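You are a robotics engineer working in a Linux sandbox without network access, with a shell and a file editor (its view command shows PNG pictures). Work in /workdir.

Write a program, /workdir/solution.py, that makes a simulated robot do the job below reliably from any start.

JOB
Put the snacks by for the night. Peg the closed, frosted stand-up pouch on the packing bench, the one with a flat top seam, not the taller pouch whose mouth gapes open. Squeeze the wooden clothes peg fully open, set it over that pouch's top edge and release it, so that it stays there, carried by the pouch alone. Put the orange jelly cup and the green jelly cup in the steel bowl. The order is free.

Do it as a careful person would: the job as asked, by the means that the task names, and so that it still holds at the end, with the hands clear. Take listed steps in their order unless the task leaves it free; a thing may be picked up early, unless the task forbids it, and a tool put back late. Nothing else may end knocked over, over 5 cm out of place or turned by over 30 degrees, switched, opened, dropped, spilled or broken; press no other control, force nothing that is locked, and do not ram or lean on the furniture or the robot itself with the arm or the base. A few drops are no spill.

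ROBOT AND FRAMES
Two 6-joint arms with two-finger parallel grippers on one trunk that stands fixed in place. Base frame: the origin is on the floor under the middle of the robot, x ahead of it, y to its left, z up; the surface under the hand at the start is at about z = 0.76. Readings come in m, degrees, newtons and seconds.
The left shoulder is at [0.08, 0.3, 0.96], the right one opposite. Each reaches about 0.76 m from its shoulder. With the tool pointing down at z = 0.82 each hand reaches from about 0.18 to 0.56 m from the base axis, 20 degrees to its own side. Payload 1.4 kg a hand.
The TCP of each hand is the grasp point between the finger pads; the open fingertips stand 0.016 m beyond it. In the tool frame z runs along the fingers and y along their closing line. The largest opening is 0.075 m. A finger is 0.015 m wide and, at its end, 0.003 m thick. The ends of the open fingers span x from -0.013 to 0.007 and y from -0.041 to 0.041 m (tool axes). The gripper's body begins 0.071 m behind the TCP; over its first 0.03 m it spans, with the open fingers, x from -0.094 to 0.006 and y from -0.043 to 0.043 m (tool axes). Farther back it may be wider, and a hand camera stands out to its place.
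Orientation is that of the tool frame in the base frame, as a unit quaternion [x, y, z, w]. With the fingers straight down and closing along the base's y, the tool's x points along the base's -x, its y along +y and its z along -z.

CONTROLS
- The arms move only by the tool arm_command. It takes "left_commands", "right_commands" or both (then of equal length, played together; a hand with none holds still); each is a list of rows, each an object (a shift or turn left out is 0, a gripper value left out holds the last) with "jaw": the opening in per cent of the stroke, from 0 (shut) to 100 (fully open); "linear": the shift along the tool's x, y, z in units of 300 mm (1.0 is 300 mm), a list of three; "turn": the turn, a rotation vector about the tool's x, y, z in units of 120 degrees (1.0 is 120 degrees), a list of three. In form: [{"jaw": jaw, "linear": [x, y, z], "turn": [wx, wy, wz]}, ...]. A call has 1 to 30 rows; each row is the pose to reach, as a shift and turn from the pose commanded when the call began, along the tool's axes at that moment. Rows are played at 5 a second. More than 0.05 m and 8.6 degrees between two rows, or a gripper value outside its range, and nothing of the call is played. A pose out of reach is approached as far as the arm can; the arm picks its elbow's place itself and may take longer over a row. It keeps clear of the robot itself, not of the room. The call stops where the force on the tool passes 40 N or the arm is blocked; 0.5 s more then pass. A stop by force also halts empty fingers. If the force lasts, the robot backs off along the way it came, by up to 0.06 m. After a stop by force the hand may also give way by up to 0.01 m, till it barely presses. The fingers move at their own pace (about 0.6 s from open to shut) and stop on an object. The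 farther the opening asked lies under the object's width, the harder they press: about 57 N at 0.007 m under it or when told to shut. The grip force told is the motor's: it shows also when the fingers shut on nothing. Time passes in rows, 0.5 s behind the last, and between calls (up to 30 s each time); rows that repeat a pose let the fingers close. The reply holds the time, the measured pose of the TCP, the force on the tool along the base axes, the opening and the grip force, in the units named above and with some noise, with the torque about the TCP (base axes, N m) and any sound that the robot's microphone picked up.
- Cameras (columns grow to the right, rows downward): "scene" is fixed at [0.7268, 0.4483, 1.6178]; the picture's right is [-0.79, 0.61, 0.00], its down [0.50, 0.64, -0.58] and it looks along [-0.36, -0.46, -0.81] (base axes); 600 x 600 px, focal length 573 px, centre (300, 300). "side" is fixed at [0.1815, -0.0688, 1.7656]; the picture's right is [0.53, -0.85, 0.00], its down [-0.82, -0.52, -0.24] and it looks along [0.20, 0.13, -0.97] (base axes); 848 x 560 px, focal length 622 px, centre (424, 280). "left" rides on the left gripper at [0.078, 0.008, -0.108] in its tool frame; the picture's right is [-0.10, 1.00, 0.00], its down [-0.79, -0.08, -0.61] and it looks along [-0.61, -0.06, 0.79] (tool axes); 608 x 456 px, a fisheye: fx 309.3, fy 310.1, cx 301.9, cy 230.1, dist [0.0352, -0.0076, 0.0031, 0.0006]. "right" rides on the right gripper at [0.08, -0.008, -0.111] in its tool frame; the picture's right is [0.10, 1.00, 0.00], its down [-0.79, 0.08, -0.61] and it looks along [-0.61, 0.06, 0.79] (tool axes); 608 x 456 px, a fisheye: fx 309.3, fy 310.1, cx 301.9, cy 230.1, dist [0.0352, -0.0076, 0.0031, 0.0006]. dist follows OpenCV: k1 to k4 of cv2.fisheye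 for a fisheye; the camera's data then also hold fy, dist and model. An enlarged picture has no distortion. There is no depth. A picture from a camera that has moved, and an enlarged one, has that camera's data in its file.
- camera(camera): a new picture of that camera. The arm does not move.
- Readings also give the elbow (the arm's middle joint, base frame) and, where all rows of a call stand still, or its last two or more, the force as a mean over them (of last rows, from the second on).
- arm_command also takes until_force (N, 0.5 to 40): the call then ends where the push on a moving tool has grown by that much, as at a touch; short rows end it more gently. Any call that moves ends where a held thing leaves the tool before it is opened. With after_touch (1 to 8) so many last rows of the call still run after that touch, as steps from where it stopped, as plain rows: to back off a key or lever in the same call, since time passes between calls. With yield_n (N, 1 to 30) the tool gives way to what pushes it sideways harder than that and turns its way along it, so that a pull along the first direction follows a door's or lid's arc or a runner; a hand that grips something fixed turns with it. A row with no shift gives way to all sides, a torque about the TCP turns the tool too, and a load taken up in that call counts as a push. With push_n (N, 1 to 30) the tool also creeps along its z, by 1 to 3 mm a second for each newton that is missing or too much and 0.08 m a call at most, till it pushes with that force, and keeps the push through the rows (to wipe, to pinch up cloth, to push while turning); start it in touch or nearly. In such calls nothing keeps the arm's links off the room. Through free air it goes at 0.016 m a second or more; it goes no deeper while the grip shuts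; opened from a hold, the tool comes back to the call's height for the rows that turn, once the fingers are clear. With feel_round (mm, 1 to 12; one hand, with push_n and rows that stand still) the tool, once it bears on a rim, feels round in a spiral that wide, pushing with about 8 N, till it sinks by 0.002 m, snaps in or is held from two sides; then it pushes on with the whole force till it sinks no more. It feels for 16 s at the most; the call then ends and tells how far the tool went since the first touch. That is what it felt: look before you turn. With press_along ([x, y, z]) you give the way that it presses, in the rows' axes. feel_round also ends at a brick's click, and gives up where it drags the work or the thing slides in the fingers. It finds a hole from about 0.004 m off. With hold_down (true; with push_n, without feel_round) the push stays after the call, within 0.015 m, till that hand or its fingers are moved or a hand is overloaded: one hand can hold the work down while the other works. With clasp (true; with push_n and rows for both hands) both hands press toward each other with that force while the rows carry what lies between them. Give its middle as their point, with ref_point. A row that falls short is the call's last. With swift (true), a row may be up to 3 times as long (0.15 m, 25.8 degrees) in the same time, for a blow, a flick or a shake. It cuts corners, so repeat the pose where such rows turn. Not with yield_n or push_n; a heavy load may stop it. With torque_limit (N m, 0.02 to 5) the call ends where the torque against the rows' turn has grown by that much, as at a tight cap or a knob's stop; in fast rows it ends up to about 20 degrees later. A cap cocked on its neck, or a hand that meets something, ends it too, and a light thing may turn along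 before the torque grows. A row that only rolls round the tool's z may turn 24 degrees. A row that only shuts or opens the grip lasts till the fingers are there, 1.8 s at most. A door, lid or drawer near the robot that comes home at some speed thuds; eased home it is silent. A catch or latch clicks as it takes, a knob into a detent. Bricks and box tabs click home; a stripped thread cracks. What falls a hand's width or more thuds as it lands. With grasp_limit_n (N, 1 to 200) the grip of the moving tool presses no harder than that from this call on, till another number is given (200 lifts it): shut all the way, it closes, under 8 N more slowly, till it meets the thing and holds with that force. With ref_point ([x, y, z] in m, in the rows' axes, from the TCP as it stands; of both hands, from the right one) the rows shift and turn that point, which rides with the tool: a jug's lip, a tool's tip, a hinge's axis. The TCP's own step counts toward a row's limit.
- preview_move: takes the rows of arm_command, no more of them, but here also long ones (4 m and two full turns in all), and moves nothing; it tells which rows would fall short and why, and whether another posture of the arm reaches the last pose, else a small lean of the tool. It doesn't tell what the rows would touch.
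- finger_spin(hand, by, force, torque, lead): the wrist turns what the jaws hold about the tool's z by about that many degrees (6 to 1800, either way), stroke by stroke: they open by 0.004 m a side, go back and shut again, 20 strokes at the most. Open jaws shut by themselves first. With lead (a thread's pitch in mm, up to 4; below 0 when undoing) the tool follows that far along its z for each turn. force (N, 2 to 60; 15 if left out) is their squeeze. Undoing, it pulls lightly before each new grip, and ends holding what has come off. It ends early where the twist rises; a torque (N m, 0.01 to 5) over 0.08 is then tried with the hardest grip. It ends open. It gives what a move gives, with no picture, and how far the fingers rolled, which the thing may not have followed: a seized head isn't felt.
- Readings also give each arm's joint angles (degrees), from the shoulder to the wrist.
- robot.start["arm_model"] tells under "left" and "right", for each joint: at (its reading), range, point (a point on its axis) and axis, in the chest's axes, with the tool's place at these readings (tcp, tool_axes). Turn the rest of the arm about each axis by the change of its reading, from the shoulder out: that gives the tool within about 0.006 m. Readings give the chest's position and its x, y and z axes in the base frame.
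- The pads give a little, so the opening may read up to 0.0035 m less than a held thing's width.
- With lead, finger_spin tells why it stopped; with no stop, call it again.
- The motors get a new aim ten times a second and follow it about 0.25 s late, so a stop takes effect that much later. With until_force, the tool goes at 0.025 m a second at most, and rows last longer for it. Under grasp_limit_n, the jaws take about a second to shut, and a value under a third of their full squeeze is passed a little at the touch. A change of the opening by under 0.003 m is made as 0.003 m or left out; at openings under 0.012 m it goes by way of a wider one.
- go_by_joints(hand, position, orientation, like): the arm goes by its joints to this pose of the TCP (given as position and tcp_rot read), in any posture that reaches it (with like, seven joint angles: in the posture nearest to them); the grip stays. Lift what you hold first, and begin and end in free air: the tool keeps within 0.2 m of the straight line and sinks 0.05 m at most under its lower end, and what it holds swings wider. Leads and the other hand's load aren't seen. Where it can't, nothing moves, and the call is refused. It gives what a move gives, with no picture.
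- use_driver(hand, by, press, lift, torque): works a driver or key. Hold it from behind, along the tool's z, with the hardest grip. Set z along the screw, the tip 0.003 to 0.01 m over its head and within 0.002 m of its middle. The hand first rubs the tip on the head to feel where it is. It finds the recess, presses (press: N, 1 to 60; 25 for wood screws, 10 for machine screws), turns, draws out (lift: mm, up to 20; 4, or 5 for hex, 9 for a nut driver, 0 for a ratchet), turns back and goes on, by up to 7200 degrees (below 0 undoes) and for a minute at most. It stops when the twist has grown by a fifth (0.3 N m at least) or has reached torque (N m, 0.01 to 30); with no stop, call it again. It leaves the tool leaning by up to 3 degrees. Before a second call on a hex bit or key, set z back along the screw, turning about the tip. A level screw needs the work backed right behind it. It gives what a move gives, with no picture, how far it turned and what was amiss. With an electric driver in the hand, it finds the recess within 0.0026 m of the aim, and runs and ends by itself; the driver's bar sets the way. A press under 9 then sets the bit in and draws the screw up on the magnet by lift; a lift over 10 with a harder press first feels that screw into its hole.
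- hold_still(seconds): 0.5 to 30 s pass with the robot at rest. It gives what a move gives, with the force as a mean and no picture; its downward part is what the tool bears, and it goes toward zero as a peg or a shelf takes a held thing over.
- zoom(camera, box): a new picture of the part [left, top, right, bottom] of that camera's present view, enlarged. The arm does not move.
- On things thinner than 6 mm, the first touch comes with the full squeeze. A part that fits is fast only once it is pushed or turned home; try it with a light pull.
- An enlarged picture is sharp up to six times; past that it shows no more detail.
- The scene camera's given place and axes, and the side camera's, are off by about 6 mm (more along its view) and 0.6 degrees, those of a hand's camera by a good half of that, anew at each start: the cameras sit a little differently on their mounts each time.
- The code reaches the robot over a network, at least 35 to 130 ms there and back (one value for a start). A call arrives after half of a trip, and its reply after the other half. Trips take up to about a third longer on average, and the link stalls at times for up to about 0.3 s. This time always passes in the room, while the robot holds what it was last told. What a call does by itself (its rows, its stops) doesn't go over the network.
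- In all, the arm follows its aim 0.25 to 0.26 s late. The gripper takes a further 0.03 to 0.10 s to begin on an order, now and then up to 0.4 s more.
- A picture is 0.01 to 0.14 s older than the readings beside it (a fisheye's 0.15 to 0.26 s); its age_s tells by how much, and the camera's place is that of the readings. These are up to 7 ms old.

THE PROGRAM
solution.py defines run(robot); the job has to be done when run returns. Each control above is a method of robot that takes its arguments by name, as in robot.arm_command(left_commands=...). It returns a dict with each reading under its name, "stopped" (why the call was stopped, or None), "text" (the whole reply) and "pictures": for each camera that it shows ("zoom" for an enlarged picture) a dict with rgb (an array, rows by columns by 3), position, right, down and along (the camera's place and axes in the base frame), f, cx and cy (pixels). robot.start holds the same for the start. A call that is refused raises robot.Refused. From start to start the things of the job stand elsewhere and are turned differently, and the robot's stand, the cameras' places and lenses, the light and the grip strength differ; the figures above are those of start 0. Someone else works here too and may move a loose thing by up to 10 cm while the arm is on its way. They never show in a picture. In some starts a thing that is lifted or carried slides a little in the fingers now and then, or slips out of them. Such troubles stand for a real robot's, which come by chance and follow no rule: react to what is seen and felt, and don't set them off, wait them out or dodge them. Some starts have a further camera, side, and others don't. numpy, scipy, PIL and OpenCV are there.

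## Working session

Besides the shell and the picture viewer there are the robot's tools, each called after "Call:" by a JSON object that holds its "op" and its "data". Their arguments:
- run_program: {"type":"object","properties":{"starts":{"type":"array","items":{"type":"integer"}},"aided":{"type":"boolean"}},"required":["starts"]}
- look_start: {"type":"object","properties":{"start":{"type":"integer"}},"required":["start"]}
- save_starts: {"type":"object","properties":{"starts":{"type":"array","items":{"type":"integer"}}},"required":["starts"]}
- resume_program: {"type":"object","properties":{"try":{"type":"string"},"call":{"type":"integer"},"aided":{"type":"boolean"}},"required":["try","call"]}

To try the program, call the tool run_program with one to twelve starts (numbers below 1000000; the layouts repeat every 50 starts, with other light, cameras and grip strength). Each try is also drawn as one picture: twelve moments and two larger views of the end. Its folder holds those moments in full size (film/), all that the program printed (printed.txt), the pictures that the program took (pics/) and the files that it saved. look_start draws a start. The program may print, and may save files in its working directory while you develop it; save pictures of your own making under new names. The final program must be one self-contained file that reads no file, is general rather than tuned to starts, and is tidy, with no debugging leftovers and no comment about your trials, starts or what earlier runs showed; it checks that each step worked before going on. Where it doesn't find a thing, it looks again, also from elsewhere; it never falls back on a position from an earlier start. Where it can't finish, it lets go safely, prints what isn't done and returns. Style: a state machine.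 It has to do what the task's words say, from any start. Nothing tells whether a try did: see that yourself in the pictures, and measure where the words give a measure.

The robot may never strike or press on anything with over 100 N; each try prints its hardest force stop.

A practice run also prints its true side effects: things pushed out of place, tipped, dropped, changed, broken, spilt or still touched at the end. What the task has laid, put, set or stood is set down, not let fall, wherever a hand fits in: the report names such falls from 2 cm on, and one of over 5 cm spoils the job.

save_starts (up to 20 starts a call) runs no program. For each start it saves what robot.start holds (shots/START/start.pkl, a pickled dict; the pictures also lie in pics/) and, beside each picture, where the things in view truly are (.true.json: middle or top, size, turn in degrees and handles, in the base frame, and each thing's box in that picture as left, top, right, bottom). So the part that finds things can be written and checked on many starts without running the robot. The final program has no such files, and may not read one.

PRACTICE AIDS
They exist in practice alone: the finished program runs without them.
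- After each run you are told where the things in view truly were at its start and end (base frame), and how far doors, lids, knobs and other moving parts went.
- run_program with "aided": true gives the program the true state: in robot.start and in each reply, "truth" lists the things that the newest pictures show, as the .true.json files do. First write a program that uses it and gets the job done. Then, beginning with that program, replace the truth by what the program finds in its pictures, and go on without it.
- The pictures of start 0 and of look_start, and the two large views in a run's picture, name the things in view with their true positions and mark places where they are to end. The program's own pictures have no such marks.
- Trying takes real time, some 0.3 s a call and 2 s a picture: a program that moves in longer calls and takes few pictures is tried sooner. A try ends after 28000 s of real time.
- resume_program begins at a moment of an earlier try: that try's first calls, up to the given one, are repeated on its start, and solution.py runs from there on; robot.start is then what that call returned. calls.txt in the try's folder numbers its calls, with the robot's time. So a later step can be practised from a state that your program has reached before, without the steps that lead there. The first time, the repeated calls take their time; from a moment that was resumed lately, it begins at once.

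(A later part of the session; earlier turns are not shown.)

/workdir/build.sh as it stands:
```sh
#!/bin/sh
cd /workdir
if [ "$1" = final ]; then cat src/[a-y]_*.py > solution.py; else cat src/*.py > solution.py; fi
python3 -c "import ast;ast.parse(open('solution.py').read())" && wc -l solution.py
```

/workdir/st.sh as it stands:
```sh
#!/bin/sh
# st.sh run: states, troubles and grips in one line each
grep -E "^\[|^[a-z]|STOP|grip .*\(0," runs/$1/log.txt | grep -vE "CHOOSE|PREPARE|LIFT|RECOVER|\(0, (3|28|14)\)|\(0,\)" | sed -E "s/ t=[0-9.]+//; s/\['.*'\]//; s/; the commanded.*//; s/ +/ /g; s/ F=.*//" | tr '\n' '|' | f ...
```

```bash
cd /workdir && cat src/d_plan.py src/z_debug.py
```

```text
# ------------------------------------------------------------------ planning

BOXES = {  # boxes that cover each thing: frame and half size
    'peg': [(shift(), PEG_HALF)],
    'pouch': [(SEAM @ shift(z=-0.08), (0.076, 0.013, 0.08)), (SEAM @ shift(z=-0.098), (0.074, 0.034, 0.062))],
    'sealer': [(shift(), SEALER_HALF + 0.015), (SEALER_LEVER, (0.18, 0.04, 0.035))],
    **dict.fromkeys(CUPS, [(shift(z=0.011), (0.018, 0.018, 0.012))]),
}
SHELF = shift(0.02, 0, 0.8), (0.11, 0.4, 0.16)  # carries the arms
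OPENING = {'peg': 0.028, **dict.fromkeys(CUPS, 0.052)}
RELEASE = {'peg': 0.021, **dict.fromkeys(CUPS, 0.044)}
SLANT = 60  # between the fingers and the peg that they have pinched on the bench
TIPPED = 56  # the peg, rolled that far onto an edge, falls on its side
TAIL_GRIP = shift(0.016, 0, 0.023) @ turn(Y, SLANT - 90) @ turn(X, -90)  # its pose in that hand
BITE = 0.0029  # how far the peg's mouth goes over the seam: only the very edge is stiff enough to carry it


def between_pads(grip):
    """The nearest pose in the tool frame in which two of the peg's faces lie flat on the pads."""
    across = abs(grip[Y, :3]).argmax()
    grip = grip @ turn(X, 180 * (grip[Y, across] < 0))
    turned = Rotation.from_rotvec(np.cross(grip[:3, across], [0, 1, 0])).as_matrix()
    return pose(at(grip) * [1, 0, 1], turned @ grip[:3, :3])


def on_its_side(peg):
    """Whether the peg lies so that a hand can pinch its tails from above."""
    return abs(peg[Z, Y]) > 0.7


def box_distance(frame, half, points):
    beyond = abs(carry(inverse(frame), points)) - half
    return norm(np.maximum(beyond, 0), axis=-1) + np.minimum(beyond.max(-1), 0)


def ball_distance(points, middles, radii):
    squares = (points ** 2).sum(-1)[..., None] - 2 * points @ middles.T + (middles ** 2).sum(-1)
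    return (np.sqrt(np.maximum(squares, 0)) - radii).min(-1)


def distance_to(name, frame, points):
    if name != 'bowl':
        return np.min([box_distance(frame @ part, half, points) for part, half in BOXES[name]], 0)
    local = points - at(frame)
    out, up = norm(local[..., :2], axis=-1), local[..., Z]
    wall = abs(np.minimum(BOWL_SPHERE - np.hypot(out, up + 0.003), up + BOWL_DEPTH))
    return np.minimum(np.hypot(out - 0.097, up) - 0.003, np.where(up < 0, wall, 1))


class Held:
    """A thing in a hand, with its pose in the tool frame."""

    def __init__(self, name, grip):
        self.name, self.grip = name, grip
        self.by_tails = name == 'peg' and abs(grip[Y, Z]) > 0.7 and at(inverse(grip) @ PADS)[X] < -0.008
        if name == 'peg':
            middles, radius = grid(np.linspace(-0.03, 0.03, 5), [0], [0]).T, 0.006
        else:
            middles, radius = np.r_[circle(0.015, 0.003, 8), [[0, 0, 0.017]]], 0.005
        self.balls = np.c_[carry(grip, middles), np.full(len(middles), radius)]


class Planner:
    """Knows where the things stand, and picks poses and routes that keep clear of them.

    A merit is zero at best, and -inf where nothing is fit.
    """

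    def __init__(self, arms):
        self.arms = arms
        self.places = {}
        self.random = np.random.default_rng(0)
        self.map_frame, self.bare = shift(0.5, 0, BENCH), np.zeros((201, 201), np.uint8)

    def other(self, arm):
        return next(other for other in self.arms.values() if other is not arm)

    def map_bench(self, view):
        self.bare |= view.flatten(view.colour('bench'), self.map_frame, 0.5, 0.005) > 0.5

    def bare_around(self, points):
        """How far the bench is bare around points on it."""
        reach = cv2.distanceTransform(cv2.morphologyEx(self.bare, cv2.MORPH_CLOSE, disc(3)), cv2.DIST_L2, 5)
        cells = (points - at(self.map_frame))[..., 1::-1] / 0.005 + 100
        return 0.005 * map_coordinates(reach, np.moveaxis(cells, -1, 0), order=1)

    def on_sealer(self, view, place):
        """Whether what a camera shows at a place is in fact a part of the sealer."""
        sight = np.linspace(at(place), at(view.frame), 100)
        return 'sealer' in self.places and box_distance(self.places['sealer'], SEALER_HALF, sight).min() < 0

    def in_bowl(self, name):
        return name in CUPS and {name, 'bowl'} <= set(self.places) and apart(self.places[name], self.places['bowl']) < 0.066

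    def room(self, points, skip=()):
        """The distance from points to the nearest thing."""
        gaps = [distance_to(name, frame, points) for name, frame in self.places.items() if name not in skip]
        return np.min([np.ones(points.shape[:-1]), *gaps], 0)

    def gaps(self, arm, joints, width, skip=()):
        """The gap from each of the arm's balls to anything.

        Skipping the bench spares only fingers and load; skipping the other arm counts on its going home.
        """
        middles, radii = arm.balls(joints, width, None if 'load' in skip else arm.held)
        gaps = np.minimum(self.room(middles, skip),
                          middles[..., Z] - BENCH + 0.025 * ('bench' in skip) * (radii < 0.018))
        gaps[..., :-9] = np.minimum(gaps[..., :-9], box_distance(*SHELF, middles[..., :-9, :]))
        other = self.other(arm)
        others = other.balls(HOME if 'arm' in skip else other.joints, other.width, other.held)
        return np.minimum(gaps, ball_distance(middles, *others) - 0.015) - radii

    def clearance(self, *conditions):
        return self.gaps(*conditions).min(-1)

    def rate(self, arm, ways, width, skip=(), need=0.006, want=0.03):
        """The merits of ways (candidate, step, pose), by the arm's slack and clearance."""
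        joints, slack = arm.solve(ways)
        gaps = self.gaps(arm, joints, width, skip).min(1, initial=1)
        slack, gap, limbs = slack.min(1), gaps.min(1, initial=1), gaps[:, -9:].min(1, initial=1)
        merit = 400 * np.minimum(gap, 0) + sum(weight * np.minimum(share - 1, 0) for weight, share
                                               in ((2, gap / want), (3, limbs / 0.04), (1.5, slack / 18)))
        return np.where((gap > need) & (slack > 3), merit, -np.inf)

    def best(self, arm, ways, cost, options, *conditions):
        """The best merit among ways that have a cost, and the option that belongs to it."""
        fit = np.flatnonzero(arm.solve(ways)[1].min(1, initial=99) > 3)
        fit, found = fit[np.argsort(cost[fit])], (-np.inf, None)
        for some in np.array_split(fit, len(fit) // 100 + 1):
            if not len(some) or -cost[some[0]] < found[0]:
                break
            merit = self.rate(arm, ways[some], *conditions) - cost[some]
            if merit.max() > found[0]:
                found = merit.max(), options[some[merit.argmax()]]
        return found

    def route(self, arm, goal):
        """The shortest of a few chains of joint positions to the goal that soon gains a good clearance."""
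        start = arm.joints
        ends = np.array([start, goal])[:, None]
        end_gaps, end_balls = self.gaps(arm, ends, arm.width), arm.balls(ends, arm.width, arm.held)[0]
        lifts = np.array([(0, -a, -b, 0, 0, 0) for a, b in ((0, 0), (8, 0), (8, 8), (20, 0), (15, 15), (32, 10))])
        chains = [[start, start + a, *middle, goal + b, goal] for middle in ([], [HOME]) for a in lifts for b in lifts]
        chains.sort(key=lambda chain: norm(np.diff(chain, axis=0) * [1, 1, 1, 0.5, 0.5, 0.3], axis=1).sum())
        detours = self.random.uniform(-1, 1, (200, 2, 6)) * [15, 12, 12, 20, 15, 15] + [0, -12, -5, 0, 0, 0]
        most, best = -np.inf, None
        for chain in chains + [[start, start + a, *middle, goal + b, goal] for a, b in detours for middle in ([], [HOME])]:
            path = through(chain, 15)
            gaps = self.gaps(arm, path, arm.width)
            gone = norm(arm.balls(path, arm.width, arm.held)[0] - end_balls, axis=-1)
            spare = (gaps - np.minimum((end_gaps + 0.25 * gone).min(0), 0.04)).min() + 0.004
            clear = (gaps > np.minimum(end_gaps.min(0) - 0.004, 0.012)).all()
            if clear and spare > most and arm.solve(arm.frames(path)[-1])[1].min() > 0:
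                most, best = spare, chain[1:]
            if most > 0 or best is not None and chain is chains[-1]:
                break
        if best is None:
            raise Setback(f'no clear way for the {arm.name} arm')
        return best

    def vantage(self, arm, point, cost, distances=(0.26, 0.32), skip=()):
        """A pose well clear of everything from which the hand's camera sees a point."""
        yaw, tilt, roll, aim, away = grid(range(-135, 136, 15), range(0, 61, 10), range(-90, 91, 30), (8, 20), distances)
        sights = pose(point) @ turn(Z, yaw) @ FINGERS_DOWN @ turn(Y, -tilt) @ turn(Z, roll)
        tools = sights @ shift(z=-away) @ turn(Y, aim) @ pose(-CAMERA)
        rays = carry(sights, grid([0], [0], -np.linspace(0.02, 0.25, 12)).T)
        cost = (cost(-sights[:, :3, Z]) + 3 * (self.room(rays, skip).min(1) < 0.025)
                + norm(arm.solve(tools)[0] - arm.joints, axis=1) / 200)
        return self.best(arm, tools[:, None], cost, tools, arm.width, (), 0.035, 0.07)

    def grasp(self, arm, name, place, by_tails=False, facing=0):
        """The tool's pose on a cup, on the upper half of the peg or, if that lies on its side, on its tails."""
        foot, rest = footprint(name, place)
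        if by_tails:
            yaw, tilt, roll = grid([180], (SLANT - 90, SLANT - 85), (-7, 0, 7))
            foot, height, cost = foot @ shift(-0.0205), 0.0015, (tilt + 90 - SLANT) / 3 + abs(roll) / 5
        elif name == 'peg':
            yaw, tilt, roll = grid([facing], range(-10, 31, 5), (-14, -7, 0, 7, 14))
            cost = (tilt / 15 - 0.6) ** 2 + abs(roll) / 10
            foot, height = (foot @ shift(0.02), 0.0015) if on_its_side(place) else (foot @ shift(0.008), 0.007)
        else:
            lying = abs(rest[Z, Z]) < 0.9
            yaw, tilt, roll = grid(range(0, 360, 180 if lying else 10), range(-20, 41, 10), [0])
            cost, height = abs(tilt - 20) / 60, 0.005
        axes = turn(Z, yaw) @ FINGERS_DOWN @ turn(X, roll) @ turn(Y, -tilt)
        corners = [(x, y, z) for x, z in ((0.006, 0), (-0.005, 0), (-0.024, -0.02)) for y in (-0.008, 0.008)]
        tips = shift(z=height - carry(axes, corners)[..., Z].min(1)) @ axes @ shift(z=-0.016)
        pads = at(tips @ PADS) * [1, 1, 0]
        tools = foot @ pose(-pads) @ tips
        ways = tools[:, None] @ shift(z=-np.array([0, 0.025, 0.05]))
        stretch = max(apart(foot, arm.frames(HOME)[0]) - 0.47, 0)
        cost = cost + abs(arm.solve(tools)[0][:, 5]) / 300 + stretch / 0.07
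        return self.best(arm, ways, cost, tools, OPENING[name], (name, 'bench', 'arm', 'load'), -0.008)

    def into_bowl(self, arm, grip):
        """The tool's pose for letting go of a cup low inside the bowl, and the way out from there."""
        middle, half = np.array([(-0.03, 0, 0, 40, 0, 0), (0.045, 0.04, 30, 30, 115, 1)])
        found = -np.inf, None
        for spread, count in ((1, 20000), (0.3, 4000), (0.3, 4000), (0.1, 2000)):
            draws = middle + spread * half * self.random.uniform(-1, 1, (count, 6))
            ways, cost = self.bowl_ways(arm, grip, *draws.T)
            merit, k = self.best(arm, ways, cost, range(count), RELEASE[arm.held.name], ('bench', 'load', 'arm', *CUPS), -0.02, 0.015)
            if merit > found[0]:
                found, middle = (merit, ways[k]), draws[k]
        return found

    def bowl_ways(self, arm, grip, out, aside, yaw, tilt, roll, spare):
        """Ways out of the bowl for a cup held just above its wall, and their costs."""
        bowl = self.places['bowl']
        outward = at(bowl) - at(arm.frames(HOME)[0])
        facing = pose(at(bowl)) @ turn(Z, np.degrees(np.arctan2(outward[Y], outward[X])))
        cups = turn(Z, yaw) @ FINGERS_DOWN @ turn(Y, -tilt) @ turn(Z, roll) @ grip
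        cups = shift(out, aside) @ pose(-carry(cups, [(0, 0, 0.008)])[:, 0]) @ cups
        points = carry(cups, np.concatenate([piece[::3] for piece in CUP]))
        wall = -0.003 - np.sqrt(np.maximum(BOWL_SPHERE ** 2 - (points[..., :2] ** 2).sum(-1), 0))
        fall = 0.07 * spare ** 4
        height = (np.maximum(wall, -BOWL_DEPTH) - points[..., Z]).max(1) + 0.005 + fall
        cups = facing @ shift(z=height) @ cups
        ups, backs = np.array([(0, 0.02, 0.05, 0.09), (0, 0, 0.01, 0.025)])
        ways = shift(z=ups) @ (cups @ inverse(grip))[:, None] @ shift(z=-backs)
        others = [self.places[name] for name in CUPS if self.in_bowl(name)]
        if others:
            crowding = np.maximum(0.046 - apart(cups, others[0]), 0) / 0.007
        else:
            crowding = np.maximum(0.5 - abs(aside) / 0.04, 0)
        return ways, (height + BOWL_DEPTH + fall) / 0.015 + (1 - cups[:, Z, Z]) + crowding

    def onto_bench(self, arm, name, grip, usefulness):
        """The tool's pose for setting a thing on bare bench, where it is of the most use.

        A peg that is held by its sides is set on an edge, so that it tips over.
        """
        x, y, yaw, tilt = self.random.uniform((0.28, -0.3, -180, -25), (0.52, 0.3, 180, 40), (30000, 4)).T
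        if name == 'peg' and abs(grip[Y, Y]) > 0.7:
            loads = turn(Z, yaw) @ turn(X, np.sign(tilt) * TIPPED) @ turn(X, 180 * (grip[Z, Z] > 0))
        else:
            loads = turn(Z, yaw) @ FINGERS_DOWN @ turn(Y, -tilt) @ pose(-at(grip)) @ grip
        shape = np.concatenate(peg_slats() if name == 'peg' else [piece[::3] for piece in CUP])
        height = -carry(loads, shape)[..., Z].min(1)
        loads = shift(x, y, BENCH + height) @ loads
        free = np.minimum(self.bare_around(at(loads)), self.room(at(loads), (name,)) - 0.01)
        cost = np.hypot(x - 0.38, y) / 0.3 + height / 0.004 - np.minimum(free, 0.08) / 0.03
        some = np.flatnonzero(free > 0.04)
        some = some[arm.solve(loads[some] @ inverse(grip))[1] > 3]
        some = some[np.argsort(cost[some])[:1500]]
        ways = shift(z=np.array([0, 0.05])) @ (loads[some] @ inverse(grip))[:, None]
        merit = self.rate(arm, ways, RELEASE[name], (name, 'bench', 'arm'), 0.002) - cost[some]
        rated = [(merit[k] + max(usefulness(loads[some[k]]), -20), ways[k, 0]) for k in np.argsort(-merit)[:600:6]]
        return max(rated, key=first, default=(-np.inf, None))

    def onto_pouch(self, arm, grip):
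        """The pose of the peg's mouth on the top edge, in the seam's frame, with the rolls in the camera's view."""
        flip, along, skew, tip, lean = grid((0, 180), np.linspace(0.005, 0.045, 5), (-3, 0, 3),
                                            range(-12, 13, 3), range(-8, 9, 4))
        seats = turn(Z, flip) @ shift(-along) @ turn(Z, 90 + skew) @ turn(Y, 90 + tip) @ turn(Z, lean)
        tools = self.places['pouch'] @ SEAM @ seats @ inverse(grip @ MOUTH)
        ways = np.stack([shift(z=-BITE) @ tools, shift(z=0.02) @ tools, shift(z=0.01) @ tools @ shift(z=-0.05)], 1)
        ends = carry(inverse(shift(z=0.01) @ tools) @ self.places['pouch'], ROLL_ENDS) - CAMERA
        unseen = np.mean(ends[..., X] > 0.05 * ends[..., Z], -1)
        cost = along / 0.08 + abs(skew) / 4 + abs(tip) / 10 + (tip / 10) ** 2 + abs(lean) / 6 + 4 * unseen
        return self.best(arm, ways, cost, seats, 0.045, ('peg', 'arm', 'load'), 0.002, 0.02)




# ---- development hooks
import functools, pickle, time as _time, traceback
np.set_printoptions(precision=1, suppress=True, linewidth=200)
_S = dict(n=0, truth=None, link=None, pic=0)
def _true(name):
    key = dict(green='jelly cup', orange='jelly cup', peg='clothes peg', pouch='green wafer roll pouch', bowl='steel mixing bowl')[name]
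    return [t for t in (_S['truth'] or []) if t['name'] == key]
class _Spy:
    def __init__(s, r): s.r = r; s.start = r.start; s.Refused = r.Refused
    def __getattr__(s, k):
        f = getattr(s.r, k)
        def g(**kw):
            o = f(**kw); _S['n'] += 1
            if 'truth' in o and o.get('pictures'): _S['truth'] = o['truth']
            if o.get('pictures'): _S['cam'] = kw['camera']
            if o.get('stopped'): print('   STOP', o['stopped'])
            if 'sound' in o.get('text', '') or 'heard' in o.get('text', ''): print('   SOUND', [l for l in o['text'].split('\n') if 'sound' in l or 'heard' in l])
            return o
        return g
def _wrap_fit(fname, pieces, name):
    f = globals()[fname]
    def g(view, *a, **k):
        place, q = f(view, *a, **k)
        nm = a[0] if name is None else name
        cam = _S.get('cam'); txt = ''
        T = _true(nm)
        if T and 'yaw' in T[0]:
            t = min(T, key=lambda t: norm(np.array(t['centre']) - at(place)))
            dz = dict(green=0.011, orange=0.011, peg=-0.003, pouch=-0.0245, bowl=-0.045)[nm]
            txt = f" err {(at(place) + [0, 0, dz] - t['centre']) * 1000} yaw {(heading(place) - t['yaw'] + 180) % 360 - 180:.1f} ttilt {t['tilt']}"
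        if cam in ('left', 'right'):
            txt += f" intool {at(inverse(_S['link'].arms[cam].tool) @ place) * 1000} up {place[2, :3] * 57.3}"
        _S['pic'] += 1
        print(f"  [{_S['n']}] #{_S['pic']} {cam} {nm} q={q:.2f} at {at(place) * 1000}{txt}")
        if cam not in ('left', 'right') and q > 0.8 or 'see_mouth' in [x.name for x in traceback.extract_stack()] and nm == 'peg': return place, q
        im = np.ascontiguousarray((view.rgb[..., ::-1] * 255).astype(np.uint8))
        P = pieces(a, k)
        pts = carry(place, outline(view, P, place, 0.0015 if nm != 'bowl' else 0.008) if P else np.r_[ROLL_ENDS, grid(np.linspace(-.065, .065, 40), [0], [0.0545]).T])
        for u in view.project(pts).clip(-5000, 5000): cv2.circle(im, np.int32(np.round(u * 8)), 10, (0, 0, 255), -1, cv2.LINE_AA, 3)
        cv2.imwrite(f"fit{_S['pic']:03d}_{cam}_{nm}_{q:.2f}.jpg", im)
        if cam in ('left', 'right') or q < 0.6:
            pickle.dump(dict(f=fname, data=view.data, frame=view.frame, gain=_S['link'].gains[cam], a=a, k=k, out=(place, q), truth=T, tool=_S['link'].arms[cam].tool if cam in ('left', 'right') else None), open(f"fit{_S['pic']:03d}.pkl", 'wb'))
        return place, q
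    globals()[fname] = g
_wrap_fit('fit_cup', lambda a, k: CUP, None)
_wrap_fit('fit_peg', lambda a, k: peg_slats(a[2] if len(a) > 2 else 0), 'peg')
_wrap_fit('fit_lying_peg', lambda a, k: peg_slats(), 'peg')
_wrap_fit('fit_bowl', lambda a, k: [circle(BOWL_RIM, count=72)], 'bowl')
_wrap_fit('fit_pouch', lambda a, k: None, 'pouch')
def _wrap(cls, name, after=None):
    f = getattr(cls, name)
    @functools.wraps(f)
    def g(s, *a, **k):
        if after is None: print(f"[{_S['n']}] t={s.link.readings['time']} {name.upper()} {s.todo} {s.arm and s.arm.name}")
        o = f(s, *a, **k)
        if after: print(f"  [{_S['n']}] {name}", after(s, a, o))
        return o
    setattr(cls, name, g)
for _n in ('prepare', 'choose', 'inspect', 'take', 'lift', 'approach', 'relay', 'put_in_bowl', 'hand_over', 'squeeze', 'hover', 'feel_edge', 'straddle', 'let_go', 'check_peg', 'recover', 'give_up', 'search'):
    if hasattr(Job, _n): _wrap(Job, _n)
_wrap(Arm, 'grip', lambda s, a, o: f"{s.name} {a} -> {o} F={s.link.readings[s.name + '_grasp_force']}")
_wrap(Arm, 'line', lambda s, a, o: f"{s.name} left {untwist(inverse(s.tool) @ a[0]) * [1000, 1000, 1000, 1, 1, 1]} F={s.link.readings[s.name + '_contact_force']} w={s.width}")
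_wrap(Job, 'calibrate', lambda s, a, o: s.link.offsets[a[0].name] * 1000)
_wrap(Job, 'dab', lambda s, a, o: f'{np.array(a) * 1000} -> {np.array(o) * 1000} edge {(s.edge or 0) * 1000:.1f}')
_wrap(Job, 'choose_taker', lambda s, a, o: f'{s.taker.name}')
for _n in ('into_bowl', 'onto_bench', 'vantage'): _wrap(Planner, _n, lambda s, a, o: f'{a[0].name} {o[0]:.2f}')
def _mouth(s, a, o):
    txt = f"{at(o) * 1000} tip {o[Y, X] * 57.3:.1f} lean {o[X, X] * 57.3:.1f} skew {o[Y, Y] * 57.3:.1f} w={a[0].width}"
    j, p = [t for t in _S['truth'] or [] if t['name'] == 'clothes peg jaw'], _true('pouch')
    if j and p and 'yaw' in p[0]:
        F = shift(*p[0]['centre']) @ turn(Z, p[0]['yaw'])
        if F[:3, X] @ s.pouch[:3, X] < 0: F = F @ turn(Z, 180)
        tv = carry(inverse(F @ shift(z=0.0255) @ SEAM), [j[0]['pivot']])[0] - [0, 0, 0.036]
        ev = at(o @ inverse(MOUTH)) - [0, 0, 0.036]
        txt += f" | pivot est {ev * 1000} true {tv * 1000} jaw {j[0]['now']} ptilt {p[0]['tilt']}"
    elif p: txt += ' SOFT' * ('yaw' not in p[0])
    return txt
_wrap(Job, 'see_mouth', _mouth)
_pc = peg_cover
def peg_cover(v, g, r):
    o = _pc(v, g, r); print(f'  cover {o:.2f}'); cv2.imwrite(f"cover{_S['n']}.jpg", (v.rgb[..., ::-1] * 255).astype(np.uint8))
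    pickle.dump(dict(data=v.data, frame=v.frame, gain=_S['link'].gains[_S['cam']], a=(g, r)), open(f"cover{_S['n']}.pkl", 'wb')); return o
_wrap(Job, 'trim_cameras', lambda s, a, o: f'{s.link.offsets[s.link.fixed[0]] * 1000}')
_fe = fork_evidence
def fork_evidence(v, p):
    o = _fe(v, p); print(f'  fork {o:.3f}'); return o
def run(robot):
    import io, contextlib
    with open('log.txt', 'w', buffering=1) as log, contextlib.redirect_stdout(log):
        spy = _Spy(robot)
        if os.path.exists('/workdir/noside.txt') and 'side' in spy.start['pictures'] and (int(spy.start['left_position'][0] * 1e4 + .5) % 2 or 'all' in open('/workdir/noside.txt').read()):
            spy.start = dict(spy.start, pictures={k: v for k, v in spy.start['pictures'].items() if k != 'side'}); print('no side')
        job = Job(spy); _S['link'] = job.link
        if os.environ.get('X') or os.path.exists('/workdir/todo.txt'): job.todo = open('/workdir/todo.txt').read().split(); globals()['MOST_STEPS'] = 60
        try: job.run()
        except Exception: traceback.print_exc(file=log)
    L = open('log.txt').read().split('\n')
    print('\n'.join(l[:150] for l in L if l and not l.startswith(('[', '  [', '  fork', '  cover', '   SOUND')))[-500:])
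import os
```

```bash
cd /workdir && sed -n 1,300p src/e_job.py
```

```text
# ------------------------------------------------------------------ the job

TASKS = {'green': 'the green jelly cup in the bowl', 'orange': 'the orange jelly cup in the bowl',
         'peg': 'the peg on the closed pouch'}  # the peg comes last, so that nothing brushes it off
MOST_STEPS = 70  # states passed for one task
PRECISION = {'peg': 0.0014, **dict.fromkeys(CUPS, 0.002)}
GRIP_FORCE = {'peg': 200, **dict.fromkeys(CUPS, 18)}
GRIP_WIDTH = {'peg': (0.003, 0.0145), **dict.fromkeys(CUPS, (0.012, 0.042))}
TAILS_SHUT = 0.012  # the width over the peg's tails with nothing in its mouth
TAILS_OPEN = 0.0093  # the most that the same may be when it is fully open
TAILS_TAPER = 0.21
SHUT_FORCE = 3  # too little to open the peg
EASING = (28, 14, 6)  # the forces by which the squeeze is let off
CREEP = (0.003, 0.001, 0.0008, 1, 1.2, 2)  # how far the squeezed peg may move between the fingers
DAB_STEP = 0.0015
JAW, ASIDE = 0.0038, 0.006  # from the middle of the open peg's mouth to a jaw, and to where that lands well
LOOKOUTS = ((0.4, 0.0), (0.4, 0.25), (0.4, -0.25), (0.58, 0.15), (0.58, -0.15))


def need(found, trouble):
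    """The option that a planner has found, if it is fit."""
    merit, option = found
    if not np.isfinite(merit):
        raise Setback(trouble)
    return option


def aside(mouth):
    """Where across the seam the mouth has to be for its higher jaw to land on the top edge."""
    return np.copysign(ASIDE, -mouth[Y, X] + 0.03)


class Job:
    """A state machine: each state is a method that returns the next state."""

    def __init__(self, robot):
        self.robot, self.link = robot, Link(robot)
        self.arms = self.link.arms
        self.plan = Planner(self.arms)
        self.places = self.plan.places
        self.todo, self.given_up = list(TASKS), []
        self.steps, self.setbacks, self.trouble = 0, 0, None
        self.task = self.todo[0]
        self.arm = None  # the arm at work
        self.taker = None  # the arm that will set the peg
        self.pinch = None  # the width over the open peg's tails in that hand
        self.pouch = None  # the pouch's pose as that hand's camera sees it
        self.seat = None  # the pose that the peg's mouth is to have, in the seam's frame
        self.edge = None  # the height of the top edge as the arm feels it
        self.overrun = None  # how far below that the last dab was aimed
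        self.nudged = np.zeros(3)  # how far the places are shifted from where the fixed cameras show them
        self.sightings = 0  # how often these were compared with a hand's camera

    def run(self):
        state = self.prepare
        while state is not None and self.steps < MOST_STEPS + 4:
            self.steps += 1
            try:
                state = state() if self.steps < MOST_STEPS else self.give_up()
            except Slide:
                state = self.hover
            except (Setback, self.robot.Refused) as trouble:
                print(f'{state.__name__}: {trouble}')
                self.trouble, state = trouble, self.recover
        undone = [TASKS[name] for name in self.given_up + self.todo]
        print('Not done: ' + '; '.join(undone) if undone else 'All done.')

    def next_task(self):
        self.todo.pop(0)
        self.steps = self.setbacks = 0
        return self.choose

    # ---------------------------------------------------------- states

    def prepare(self):
        """Corrects the cameras, notes the sealer and takes the arms out of the view."""
        views = {name: View(picture, self.link.gains[name]) for name, picture in self.robot.start['pictures'].items()}
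        sealer = find_sealer(views.values())
        if sealer is not None:
            self.places['sealer'] = sealer
        for arm in self.arms.values():
            self.calibrate(arm)
            arm.follow([HOME])
        bowls = [self.locate('bowl', name, views[name]) for name in self.link.fixed]
        if len(bowls) == 2 and all(bowl is not None for bowl in bowls):
            self.link.offsets[self.link.fixed[1]][:2] = (at(bowls[0]) - at(bowls[1]))[:2]
        self.plan.map_bench(views[self.link.fixed[0]])
        return self.choose

    def choose(self):
        """Looks over the bench and picks what to do next."""
        if not self.todo:
            return None
        self.task = self.todo[0]
        self.survey()
        for name in ('pouch', 'bowl', self.task):
            if name not in self.places and name not in self.loads():
                self.search(name)
        if self.plan.in_bowl(self.task):
            return self.next_task()
        return self.deliver if self.loads() else self.inspect

    def inspect(self):
        """Looks at the thing from a safe distance; at the peg from its side, to tell tails from mouth."""
        name, place = self.task, self.places[self.task]
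        across = footprint(name, place)[0][:3, Y]

        def cost(toward_camera):
            return 8 * abs(abs(toward_camera @ across) - 0.72) if name == 'peg' else 1 - toward_camera[:, Z]

        if name == 'peg':
            self.choose_taker()
        options, favourite = [], self.taker if name == 'peg' else self.choose_grasp()[0]
        for arm in self.arms.values():
            merit, tool = self.plan.vantage(arm, at(place), cost, skip=(name,))
            options.append((merit + 2 * (arm is favourite), (arm, tool)))
        self.arm, tool = need(max(options, key=first), f'no place to look at the {name} from')
        self.travel(self.arm, tool)
        self.survey()
        place = self.locate(name, self.arm.name, self.link.look(self.arm.name), at(self.places[name]), 0.12)
        if place is None:
            del self.places[name]
            raise Setback(f'the {name} is not where it was')
        self.anchor(name, place)
        if self.nudged.any():
            self.trim_cameras()
        if name == 'peg':
            self.note(name, orient_peg(self.link.look(self.arm.name, at(place), 0.05), place))
        return self.take

    def take(self):
        """Goes down onto the thing under the eye of the hand's camera."""
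        name = self.task
        arm, tool = self.choose_grasp()
        if tool is None:
            raise Setback(f'no hand can get at the {name}')
        self.arm, grip = arm, inverse(tool) @ self.places[name]
        self.go_home(self.plan.other(arm))
        arm.grip(OPENING[name])
        self.travel(arm, tool @ shift(z=-0.05))
        for step, back in enumerate((0.05, 0.02, *[0] * 8)):
            seen = self.track(arm, name, 0.02 + 0.8 * back)
            goal = pose(at(seen @ inverse(grip)), (self.places[name] @ inverse(grip))[:3, :3])
            if self.plan.clearance(arm, arm.solve(goal)[0], arm.width, (name, 'bench')) < -0.012:
                raise Setback(f'there is no room to take the {name}')
            if back:
                arm.place(goal @ shift(z=-back), 0.25 * back - 0.002)
            elif norm(at(inverse(arm.tool) @ goal) * [1, 0.5, 1]) < PRECISION[name] * (0.7 + step / 5):
                break
            else:
                arm.line(goal, 0.3)
        else:
            raise Setback(f'the fingers do not get to the {name}')
        grip = inverse(arm.tool) @ seen
        grip[Y, 3] = 0
        arm.held = Held(name, between_pads(grip) if name == 'peg' else grip)
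        del self.places[name]
        return self.lift

    def lift(self):
        """Grips the thing and lifts it. A peg pinched by its tails is tried once, then carried shut."""
        arm = self.arm
        arm.grip(0, GRIP_FORCE[self.task])
        self.feel_load(arm)
        if arm.held.by_tails:
            self.pinch = self.squeeze_fully(arm)
            arm.grip(0, SHUT_FORCE)
        arm.line(shift(z=0.03) @ arm.tool @ shift(z=-0.015))
        self.feel_load(arm)
        return self.deliver

    def deliver(self):
        """Decides where the thing in the hand goes."""
        arm = self.arm
        if self.task == 'peg':
            return self.approach if arm.held.by_tails else self.relay
        if arm is self.bowl_arm() or self.plan.into_bowl(arm, arm.held.grip)[0] > -2.5:
            return self.put_in_bowl
        return self.relay

    def relay(self):
        """Sets the thing down where the other hand gets at it."""
        self.set_down(self.arm)
        self.go_home(self.arm)
        return self.choose

    def put_in_bowl(self):
        """Lowers the cup into the bowl and lets go; the next look tells whether it is there."""
        arm = self.arm
        way = need(self.plan.into_bowl(arm, arm.held.grip), 'the bowl is out of reach')
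        self.travel(arm, way[-1])
        self.feel_load(arm)
        bowl, quality = fit_bowl(self.link.look(arm.name), self.places['bowl'], (0.012, 0.012, 0.008, 3, 3, 1))
        if quality < 0.4 or apart(bowl, self.places['bowl']) > 0.03:
            raise Setback('the bowl is not where it was')
        self.anchor('bowl', bowl)
        way = need(self.plan.into_bowl(arm, arm.held.grip), 'the bowl is out of reach')
        self.travel(arm, way[-1])
        for tool in way[-2:0:-1]:
            arm.place(tool, 0.004)
            self.feel_load(arm)
        arm.line(way[0], 0.3)
        self.release(arm)
        for tool in way[1:]:
            arm.line(tool)
        self.go_home(arm)
        return self.choose

    def approach(self):
        """Carries the peg, mouth down, to a place above the pouch."""
        arm = self.arm
        self.nudge(-self.nudged)
        self.pouch = self.places['pouch']
        merit, self.seat = self.plan.onto_pouch(arm, arm.held.grip)
        if not np.isfinite(merit):
            raise BadGrip('the top of the pouch is out of reach')
        tool = self.pouch @ SEAM @ self.seat @ inverse(arm.held.grip @ MOUTH)
        self.travel(arm, shift(z=0.01) @ tool @ shift(z=-0.05))
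        return self.hover

    def hover(self):
        """Squeezes the peg fully open and brings one of its jaws just above the pouch's top edge."""
        arm = self.arm
        arm.grip(0, EASING[0])
        self.squeeze_fully(arm)
        for height, reach in ((0.018, 0.03), (0.012, 0.005), (0.012, 0.005)):
            self.see_load(arm)
            mouth = self.see_mouth(arm, reach)
            goal = shift(0, aside(self.seat), height) @ self.seat
            arm.place(self.pouch @ SEAM @ goal @ inverse(self.pouch @ SEAM @ mouth) @ arm.tool, pace=0.3)
        return self.feel_edge

    def feel_edge(self):
        """Dabs lower and lower until that jaw lands on the top edge at the same height again and again."""
        mouth, aim = self.see_mouth(self.arm), aside(self.seat)
        across, above = at(mouth)[1:]
        aside_by, drop, heights = aim - across, above - 0.004, []
        while above > -0.009 and len(heights) < 20:
            across, above, height = self.dab(aside_by, drop)
            heights = sorted([*heights, height])
            landings = np.sum(heights < heights[0] + 0.0015)
            aside_by, drop = (aim - across) / 2, DAB_STEP * (landings < 5)
            for level in (heights[:4], heights[1:5]):
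                if len(level) == 4 and np.ptp(level) < 0.0008 and level[0] < heights[0] + 0.0012 and above < 0.006:
                    self.edge = np.median(level) + JAW * abs(mouth[Y, X])
                    self.overrun = DAB_STEP * (min(np.sum(heights < level[0] + 0.0012), 5) - 0.5)
                    return self.straddle
        raise BadGrip("the pouch's top edge is not to be felt")

    def straddle(self):
        """Dabs until the mouth rests just deep enough over the seam; each dab tells more of where that is."""
        spots = np.linspace(-0.005, 0.005, 101)
        odds = np.exp(-(spots / 0.0025) ** 2)
        mouth = self.see_mouth(self.arm)
        aim, aside_by, drop, misses, hits = 0.0, -at(mouth)[Y], BITE - self.overrun, 0, 0
        for count in range(40):
            across, _, height = self.dab(aside_by, drop)
            depth, near = self.edge - height, np.exp(-((spots - across) / 0.0012) ** 2)
            if abs(depth - BITE) < 0.0005 + 0.00001 * count:
                return self.let_go
            if depth > 0.0007 + JAW * abs(mouth[Y, X]):
                odds, misses, hits = odds * (1 + 9 * near), 0, hits + 1
                aim, aside_by, drop = across, 0.0, max(0.8 / hits, 0.3) * (BITE - depth)
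            elif depth < -0.001:
                aside_by, drop, misses = (aim - across) / 2, 0.3 * (BITE - depth) * (misses < 4), misses + 1
            else:
                odds, start = odds * (1 - 0.7 * near), (aim + across) / 2
                aim = spots[odds.argmax()]
                aside_by, drop, misses = aim - start, 0.0007 * (misses < 4), misses + 1
        raise BadGrip('the peg does not go over the seam')

    def let_go(self):
        """Eases the squeeze until the peg's spring bears on the seam, then opens the fingers."""
        arm = self.arm
        empty = (2 * TAILS_SHUT + arm.width) / 3
        for force in EASING:
            if arm.grip(0, force) > empty:
                arm.grip(0)
                raise BadGrip("the seam is not between the peg's jaws")
            if arm.squeeze > force + 10:
                raise BadGrip('the grip does not ease')
        self.places['peg'] = arm.tool @ arm.held.grip
        self.release(arm)
        arm.grip(0.045)
        self.back_off(arm, (0.03, 0), (0.02, 0.03))
        return self.check_peg

    def check_peg(self):
        """Waits a little and looks whether the pouch carries the peg."""
        arm, peg = self.arm, self.places['peg']
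        self.robot.hold_still(seconds=4)
        cover = peg_cover(self.link.look(arm.name, at(peg), 0.07), peg, 0.012)
        self.back_off(arm, (0.02, 0.04), (0, 0.04), (0.03, 0))
        self.go_home(arm)
        if cover < 0.85:
            del self.places['peg']
            raise Setback('the peg has not stayed on the pouch')
        return self.next_task()

    def recover(self):
```

```bash
cd /workdir && sed -n 300,600p src/e_job.py
```

```text
    def recover(self):
        """Frees the arms after a setback; mostly keeps a well held thing for another go."""
        self.setbacks += 1
        self.free_arms(keep=self.setbacks % 4 and not isinstance(self.trouble, BadGrip))
        return self.choose

    def give_up(self):
        """Sets down what is held and leaves the task undone."""
        self.free_arms(keep=False)
        self.given_up.append(self.task)
        return self.next_task()

    # ---------------------------------------------------------- choosing

    def bowl_arm(self):
        return min(self.arms.values(), key=lambda arm: apart(arm.frames(HOME)[0], self.places['bowl']))

    def choose_taker(self):
        """Picks the arm that will set the peg."""
        options = [(self.plan.onto_pouch(arm, TAIL_GRIP)[0] + (arm is self.taker), arm) for arm in self.arms.values()]
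        self.taker = need(max(options, key=first), 'the top of the pouch is out of reach')

    def direct_grasp(self, place):
        """The arm that can take the thing straight on to its goal, with its grasp's merit and pose."""
        if self.task in CUPS:
            return self.bowl_arm(), *self.plan.grasp(self.bowl_arm(), self.task, place)
        found = self.plan.grasp(self.taker, 'peg', place, by_tails=True) if on_its_side(place) else (-np.inf, None)
        return self.taker, *found

    def relay_pose(self, arm, grip):
        """The merit and the tool's pose of setting the thing down for the hand that takes it on."""
        return self.plan.onto_bench(arm, self.task, grip, lambda place: self.direct_grasp(place)[1])

    def choose_grasp(self):
        """The arm and the tool's pose for taking the thing, by way of a relay if that is much easier."""
        name, place = self.task, self.places[self.task]
        arm, merit, tool = self.direct_grasp(place)
        options = [(merit + 2 + self.steps / 10, (arm, tool))]
        for arm, facing in itertools.product(self.arms.values(), (0, 180) if name == 'peg' else [0]):
            merit, tool = self.plan.grasp(arm, name, place, facing=facing)
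            if name == 'peg' and merit - 2 > options[0][0]:
                merit += max(self.relay_pose(arm, between_pads(inverse(tool) @ place))[0], -30)
            elif name == 'peg':
                continue
            options.append((merit, (arm, tool)))
        return max(options, key=first)[1]

    # ---------------------------------------------------------- finding things

    def calibrate(self, arm):
        """Corrects the place of the hand's camera by where it shows the fingertips."""
        for _ in range(4):
            view = self.link.look(arm.name, at(arm.tool @ shift(0.006, 0, 0.016)), 0.058)
            tips = find_fingertips(view, arm.tool, arm.width)
            if tips is not None:
                true, rays = tips[0], tips[1] - at(view.frame)
                rays /= norm(rays, axis=1, keepdims=True)
                across = np.eye(3) - rays[:, :, None] * rays[:, None, :]
                camera = np.linalg.solve(across.sum(0), np.einsum('kij,kj->i', across, true))
                if norm(across[0] @ (true[0] - camera)) < 0.0008 and norm(camera - at(view.frame)) < 0.016:
                    self.link.offsets[arm.name] += (camera - at(view.frame)) @ arm.tool[:3, :3]
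                    return
            arm.line(shift(-0.01, 0, 0.035) @ arm.tool)

    def locate(self, name, camera, view, around=(0.5, 0.0), half=0.42):
        """A thing's pose as one camera sees it, or None."""
        tilt, height = (3, 0.012) if camera in self.arms else (0.6, 0.002)
        doubt = (0.01, 0.01, height, tilt, tilt, 5)
        if name in CUPS:
            inside = cup_in_bowl(view, name, self.places['bowl']) if 'bowl' in self.places else None
            if inside is not None:
                return inside
            fits = (fit_any_cup(self.link.look(camera, at(guess), 0.05), name, guess, doubt)
                    for guess in rough_cups(view, name, around, half)[:3])
        elif name == 'peg':
            fits = (fit_lying_peg(self.link.look(camera, at(guess), 0.06), guess, doubt)
                    for guess in rough_pegs(view, around, half))
        elif name == 'bowl':
            fits = (fit_bowl(view, guess, doubt) for guess in rough_bowls(view, around, half))
        else:
            guesses = sorted(rough_pouches(view, around, half), key=lambda guess: norm(at(guess)[:2] - around[:2]))
            closes = ((self.link.look(camera, at(guess), 0.1), guess) for guess in guesses[:3])
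            fits = (fit_pouch(close, match_pouch(close, guess, 0.045, range(0, 360, 3)), doubt)
                    for close, guess in closes)
        return next((place for place, quality in fits if quality > 0.6 and not self.plan.on_sealer(view, place)), None)

    def note(self, name, place):
        self.places[name] = settle(name, place)

    def survey(self):
        """Looks anew, with the fixed cameras, for all that stands on the bench; what is hidden keeps its place."""
        self.nudge(-self.nudged)
        wanted = [name for name in ('bowl', 'pouch', *TASKS) if name not in self.loads()]
        for camera in self.link.fixed:
            if wanted:
                view = self.link.look(camera)
                self.plan.map_bench(view)
            for name in list(wanted):
                area = (at(self.places[name]), 0.18) if name in self.places else ()
                place = self.locate(name, camera, view, *area)
                if place is not None:
                    self.note(name, place)
                    wanted.remove(name)

    def search(self, name):
        """Looks for a thing with a hand's camera from several places, and with the fixed cameras again."""
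        points = [np.r_[spot, BENCH] for spot in LOOKOUTS]
        if name in CUPS:
            points.insert(0, at(self.places['bowl']) - BOWL_DEPTH * UP)
        for point in points:
            options = [(*self.plan.vantage(arm, point, lambda toward: 3 - 3 * toward[:, Z], (0.36, 0.42), ('bowl',)), arm)
                       for arm in self.arms.values() if arm.held is None]
            merit, tool, arm = max(options, key=first)
            if np.isfinite(merit):
                self.travel(arm, tool)
                self.survey()
                place = self.locate(name, arm.name, self.link.look(arm.name), point, 0.2)
                if place is not None:
                    self.note(name, place)
                self.go_home(arm)
            if name in self.places:
                return
        raise Setback(f'the {name} is not to be found')

    def anchor(self, name, place):
        """Takes a hand camera's word for where a thing is; a small difference applies to all known places."""
        move = (at(place) - at(self.places[name])) * [1, 1, 0]
        if norm(move) < (0.03 if self.sightings else 0.06):
            self.nudge(move)
        self.note(name, place)

    def nudge(self, move):
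        self.nudged = self.nudged + move
        for name in self.places:
            self.places[name] = pose(move) @ self.places[name]

    def trim_cameras(self):
        """Corrects the fixed cameras by the mean of the differences that the hands' cameras have shown."""
        self.sightings += 1
        share = self.nudged / self.sightings
        self.nudged = self.nudged - share
        self.plan.map_frame = pose(share) @ self.plan.map_frame
        for camera in self.link.fixed:
            self.link.offsets[camera] += share

    def track(self, arm, name, reach):
        """The pose of a cup or the peg, seen from close by."""
        known = self.places[name]
        foot, rest = footprint(name, known)
        view = self.link.look(arm.name, at(known), 0.04 + reach)
        doubt = (0.008, 0.008, 0.008, 3, 3, 4)
        if name == 'peg':
            roughs, fit = rough_pegs(view, at(foot), 0.04 + reach), lambda guess: fit_lying_peg(view, guess, doubt)
        else:
            roughs, fit = rough_cups(view, name, at(foot), 0.03 + reach), lambda guess: fit_cup(view, name, guess, doubt)
        guesses = [known, *(pose([*at(rough)[:2], BENCH], foot[:3, :3]) @ rest for rough in roughs[:1])]
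        place, quality = max(map(fit, guesses), key=second)
        if quality < 0.5 or apart(place, known) > reach:
            raise Setback(f'the {name} is not where it was')
        self.anchor(name, place)
        return place

    def see_load(self, arm):
        """Measures anew how the open peg sits between the fingers, where it may have slid or swung."""
        self.feel_load(arm)
        grip = between_pads(arm.held.grip @ shift((self.pinch - arm.width) / TAILS_TAPER))
        view = self.link.look(arm.name, at(arm.tool @ grip), 0.055)
        peg, quality = fit_peg(view, arm.tool @ grip, CREEP, PEG_OPEN)
        swings = arm.tool @ PADS @ turn(Y, np.array([-20, 20])) @ inverse(PADS) @ grip
        if quality < 0.7 and any(fit_peg(view, swung, (0.003, 0.0015, 0.0008, 1, 1.2, 4), PEG_OPEN)[1] > quality + 0.25
                                 for swung in swings):
            raise BadGrip('the peg has swung between the fingers')
        arm.held, self.pinch = Held('peg', inverse(arm.tool) @ peg if quality > 0.45 else grip), arm.width

    def see_mouth(self, arm, reach=0.0):
        """The pose of the held peg's mouth in the seam's frame; with a reach, the pouch is sought anew."""
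        peg = arm.tool @ arm.held.grip
        view = self.link.look(arm.name, (at(peg) + at(self.pouch)) / 2, 0.065 + reach)
        crept, quality = fit_peg(view, peg, CREEP, PEG_OPEN)
        peg = crept if quality > 0.6 else peg
        pouch, quality = self.pouch, 0.0
        if not reach:
            pouch, quality = fit_pouch(view, match_pouch(view, pouch, 0.008, [0]), (0.005, 0.005, 0.003, 0.2, 0.5, 1))
        if quality < 0.3:
            pouch, quality = seek_pouch(view, self.pouch, reach + 0.01)
        if quality < 0.3:
            raise Setback('the pouch is not where it was')
        self.pouch = pouch
        self.anchor('pouch', pouch)
        return inverse(pouch @ SEAM) @ peg @ MOUTH

    # ---------------------------------------------------------- moving and holding

    def travel(self, arm, goal):
        joints = goal if goal.ndim == 1 else arm.solve(goal)[0]
        stopped = arm.follow(self.plan.route(arm, joints), 1.0 if arm.held is None else 0.7)
        if stopped:
            raise Setback(f'the {arm.name} arm stopped: {stopped}')

    def go_home(self, arm):
        if norm(arm.joints - HOME) > 4:
            self.travel(arm, HOME)

    def back_off(self, arm, *moves):
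        """Makes the first of these moves (back along the fingers, up) that is within reach."""
        for back, up in moves:
            goal = shift(z=up) @ arm.tool @ shift(z=-back)
            if arm.solve(goal)[1] > 1:
                arm.line(goal, 0.3)
                return

    def free_arms(self, keep):
        """Takes both arms out of the way, the empty one first."""
        for arm in sorted(self.arms.values(), key=lambda arm: arm.held is not None):
            if arm.held is not None and not self.bears(arm):
                arm.held = None
            if arm.held is None and arm.width < 0.02:
                arm.grip(0.044)
            if self.plan.clearance(arm, arm.joints, arm.width) < 0.015:
                passing = arm.held is None and self.loads()
                self.back_off(arm, *([(0.06, 0)] if passing else []), (0.01, 0.04), (0, 0.03), (0.04, 0))
            if arm.held is not None and arm.held.by_tails:
                arm.grip(0, SHUT_FORCE)
            if arm.held is not None and not keep:
                self.set_down(arm)
            self.go_home(arm)

    def dab(self, aside_by, drop):
        """One stroke of the peg, that much farther across the seam and lower than the last.

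        Returns where its mouth is then seen, across and above the seam, and its height by the readings.
        """
        arm = self.arm
        stopped = arm.stroke(arm.held.grip @ MOUTH, (self.pouch @ SEAM)[:3, Y] * [1, 1, 0], aside_by, drop)
        if stopped:
            raise Setback(f'the {arm.name} arm stopped: {stopped}')
        if abs(arm.width - self.pinch) > 0.00055:
            self.back_off(arm, (0, 0.03))
            raise Slide
        mouth = self.see_mouth(arm)
        return *at(mouth)[1:], at(self.pouch @ SEAM @ mouth)[Z]

    def loads(self):
        return [arm.held.name for arm in self.arms.values() if arm.held is not None]

    def bears(self, arm):
        least, most = GRIP_WIDTH[arm.held.name]
        return least < arm.width < most

    def feel_load(self, arm):
        if not self.bears(arm):
            raise Setback(f'the {arm.held.name} is not in the {arm.name} hand')

    def squeeze_fully(self, arm):
        """Squeezes the peg's tails with all force; returns the width over them."""
        if arm.grip(0) > TAILS_OPEN:
            raise BadGrip('the peg does not open fully')
        self.feel_load(arm)
        return arm.width

    def release(self, arm):
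        arm.grip(RELEASE[arm.held.name])
        arm.held = None

    def set_down(self, arm):
        name = arm.held.name
        tool = need(self.relay_pose(arm, arm.held.grip), f'no place to set the {name} down')
        self.go_home(self.plan.other(arm))
        self.travel(arm, shift(z=0.05) @ tool)
        arm.place(shift(z=0.015) @ tool)
        arm.line(tool, 0.2)
        for _ in range(4):
            before = at(arm.tool)[Z]
            arm.line(shift(z=-0.006) @ arm.tool, 0.2)
            if before - at(arm.tool)[Z] < 0.0025:
                break
        self.note(name, arm.tool @ arm.held.grip)
        self.release(arm)
        self.back_off(arm, (0.03, -0.012))
        self.back_off(arm, (0.01, 0.03), (0, 0.04))


def run(robot):
    Job(robot).run()
```

```bash
cd /workdir && ./build.sh final && ./st.sh 086_start69 | cut -c1-200 | head -150
```

```text
1623 solution.py
[9] INSPECT None|[19] TAKE left| [34] grip right (0, 200) -> 0.009|[35] RELAY right|[49] INSPECT right|[58] TAKE left| [71] grip right (0, 200) -> 0.0109|[72] RELAY right|[85] INSPECT right|[95] TAKE 
```

Call:
{"op": "run_program", "data": {"starts": [10], "aided": true}}

```text
start 10: the program ran to its end; ended at 338 s after 191 calls; force stops 0; side effects: none; picture: runs/090_start10/film.png
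truly, at the start (base frame, m): clothes peg jaw middle [0.362, -0.066, 0.769], turned to -0.0 degrees (shut 0.0, open 12.0); clothes peg middle [0.36, -0.07, 0.763], turned 66.0 degrees; green wafer roll pouch middle [0.492, 0.059, 0.84], turned 11.0 degrees; jelly cup middle [0.457, 0.171, 0.771], turned -81.0 degrees; steel mixing bowl middle [0.63, -0.125, 0.805], turned -103.0 degrees; jelly cup middle [0.444, -0.223, 0.771], turned 18.0 degrees; memo pad middle [0.579, 0.28, 0.764], turned -110.0 degrees; sealer timer dial middle [0.561, -0.415, 0.791], turned to 0.0 degrees (shut 0.0, open 240.0); clear wrapper middle [0.621, 0.311, 0.76], its own corners [[0.588, 0.349, 0.76], [0.58, 0.28, 0.76], [0.655, 0.272, 0.76], [0.662, 0.341, 0.76]], 100% lying open; sealer arm middle [0.713, -0.42, 0.902], turned to -0.0 degrees (shut 0.0, open 20.0); heat sealer middle [0.73, -0.42, 0.809], turned -90.0 degrees; tea carton flap middle [0.727, 0.162, 0.768], turned to 52.0 degrees (shut 0.0, open 88.0); foil tea packet middle [0.795, 0.167, 0.77], turned 94.0 degrees; tea carton middle [0.793, 0.167, 0.772], turned 94.0 degrees
truly, at the end (base frame, m): clothes peg jaw middle [0.445, 0.056, 0.947], turned to 4.4 degrees (shut 0.0, open 12.0); clothes peg middle [0.447, 0.05, 0.952], turned -137.0 degrees; green wafer roll pouch middle [0.491, 0.06, 0.84], turned 9.0 degrees; jelly cup middle [0.633, -0.148, 0.775], turned -57.0 degrees; steel mixing bowl middle [0.63, -0.125, 0.805], turned -103.0 degrees; jelly cup middle [0.613, -0.113, 0.775], turned 11.0 degrees; sealer timer dial middle [0.561, -0.415, 0.791], turned to 0.0 degrees (shut 0.0, open 240.0); memo pad middle [0.579, 0.28, 0.764], turned -110.0 degrees; clear wrapper middle [0.621, 0.311, 0.76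], its own corners [[0.588, 0.349, 0.76], [0.58, 0.28, 0.76], [0.655, 0.272, 0.76], [0.662, 0.341, 0.76]], 100% lying open; sealer arm middle [0.713, -0.42, 0.902], turned to -0.0 degrees (shut 0.0, open 20.0)
truly, parts that move: clothes peg jaw turns from 0 (shut) to 12 (open) degrees: -0 at the start, -0 to 12 on the way, 4.4 at the end; sealer timer dial turns from 0 (shut) to 240 (open) degrees: 0 at the start, 0 to 0 on the way, 0 at the end; sealer arm turns from 0 (shut) to 20 (open) degrees: -0 at the start, -0 to -0 on the way, -0 at the end; tea carton flap turns from 0 (shut) to 88 (open) degrees: 52 at the start, 52 to 52 on the way, 52 at the end
All done.
```

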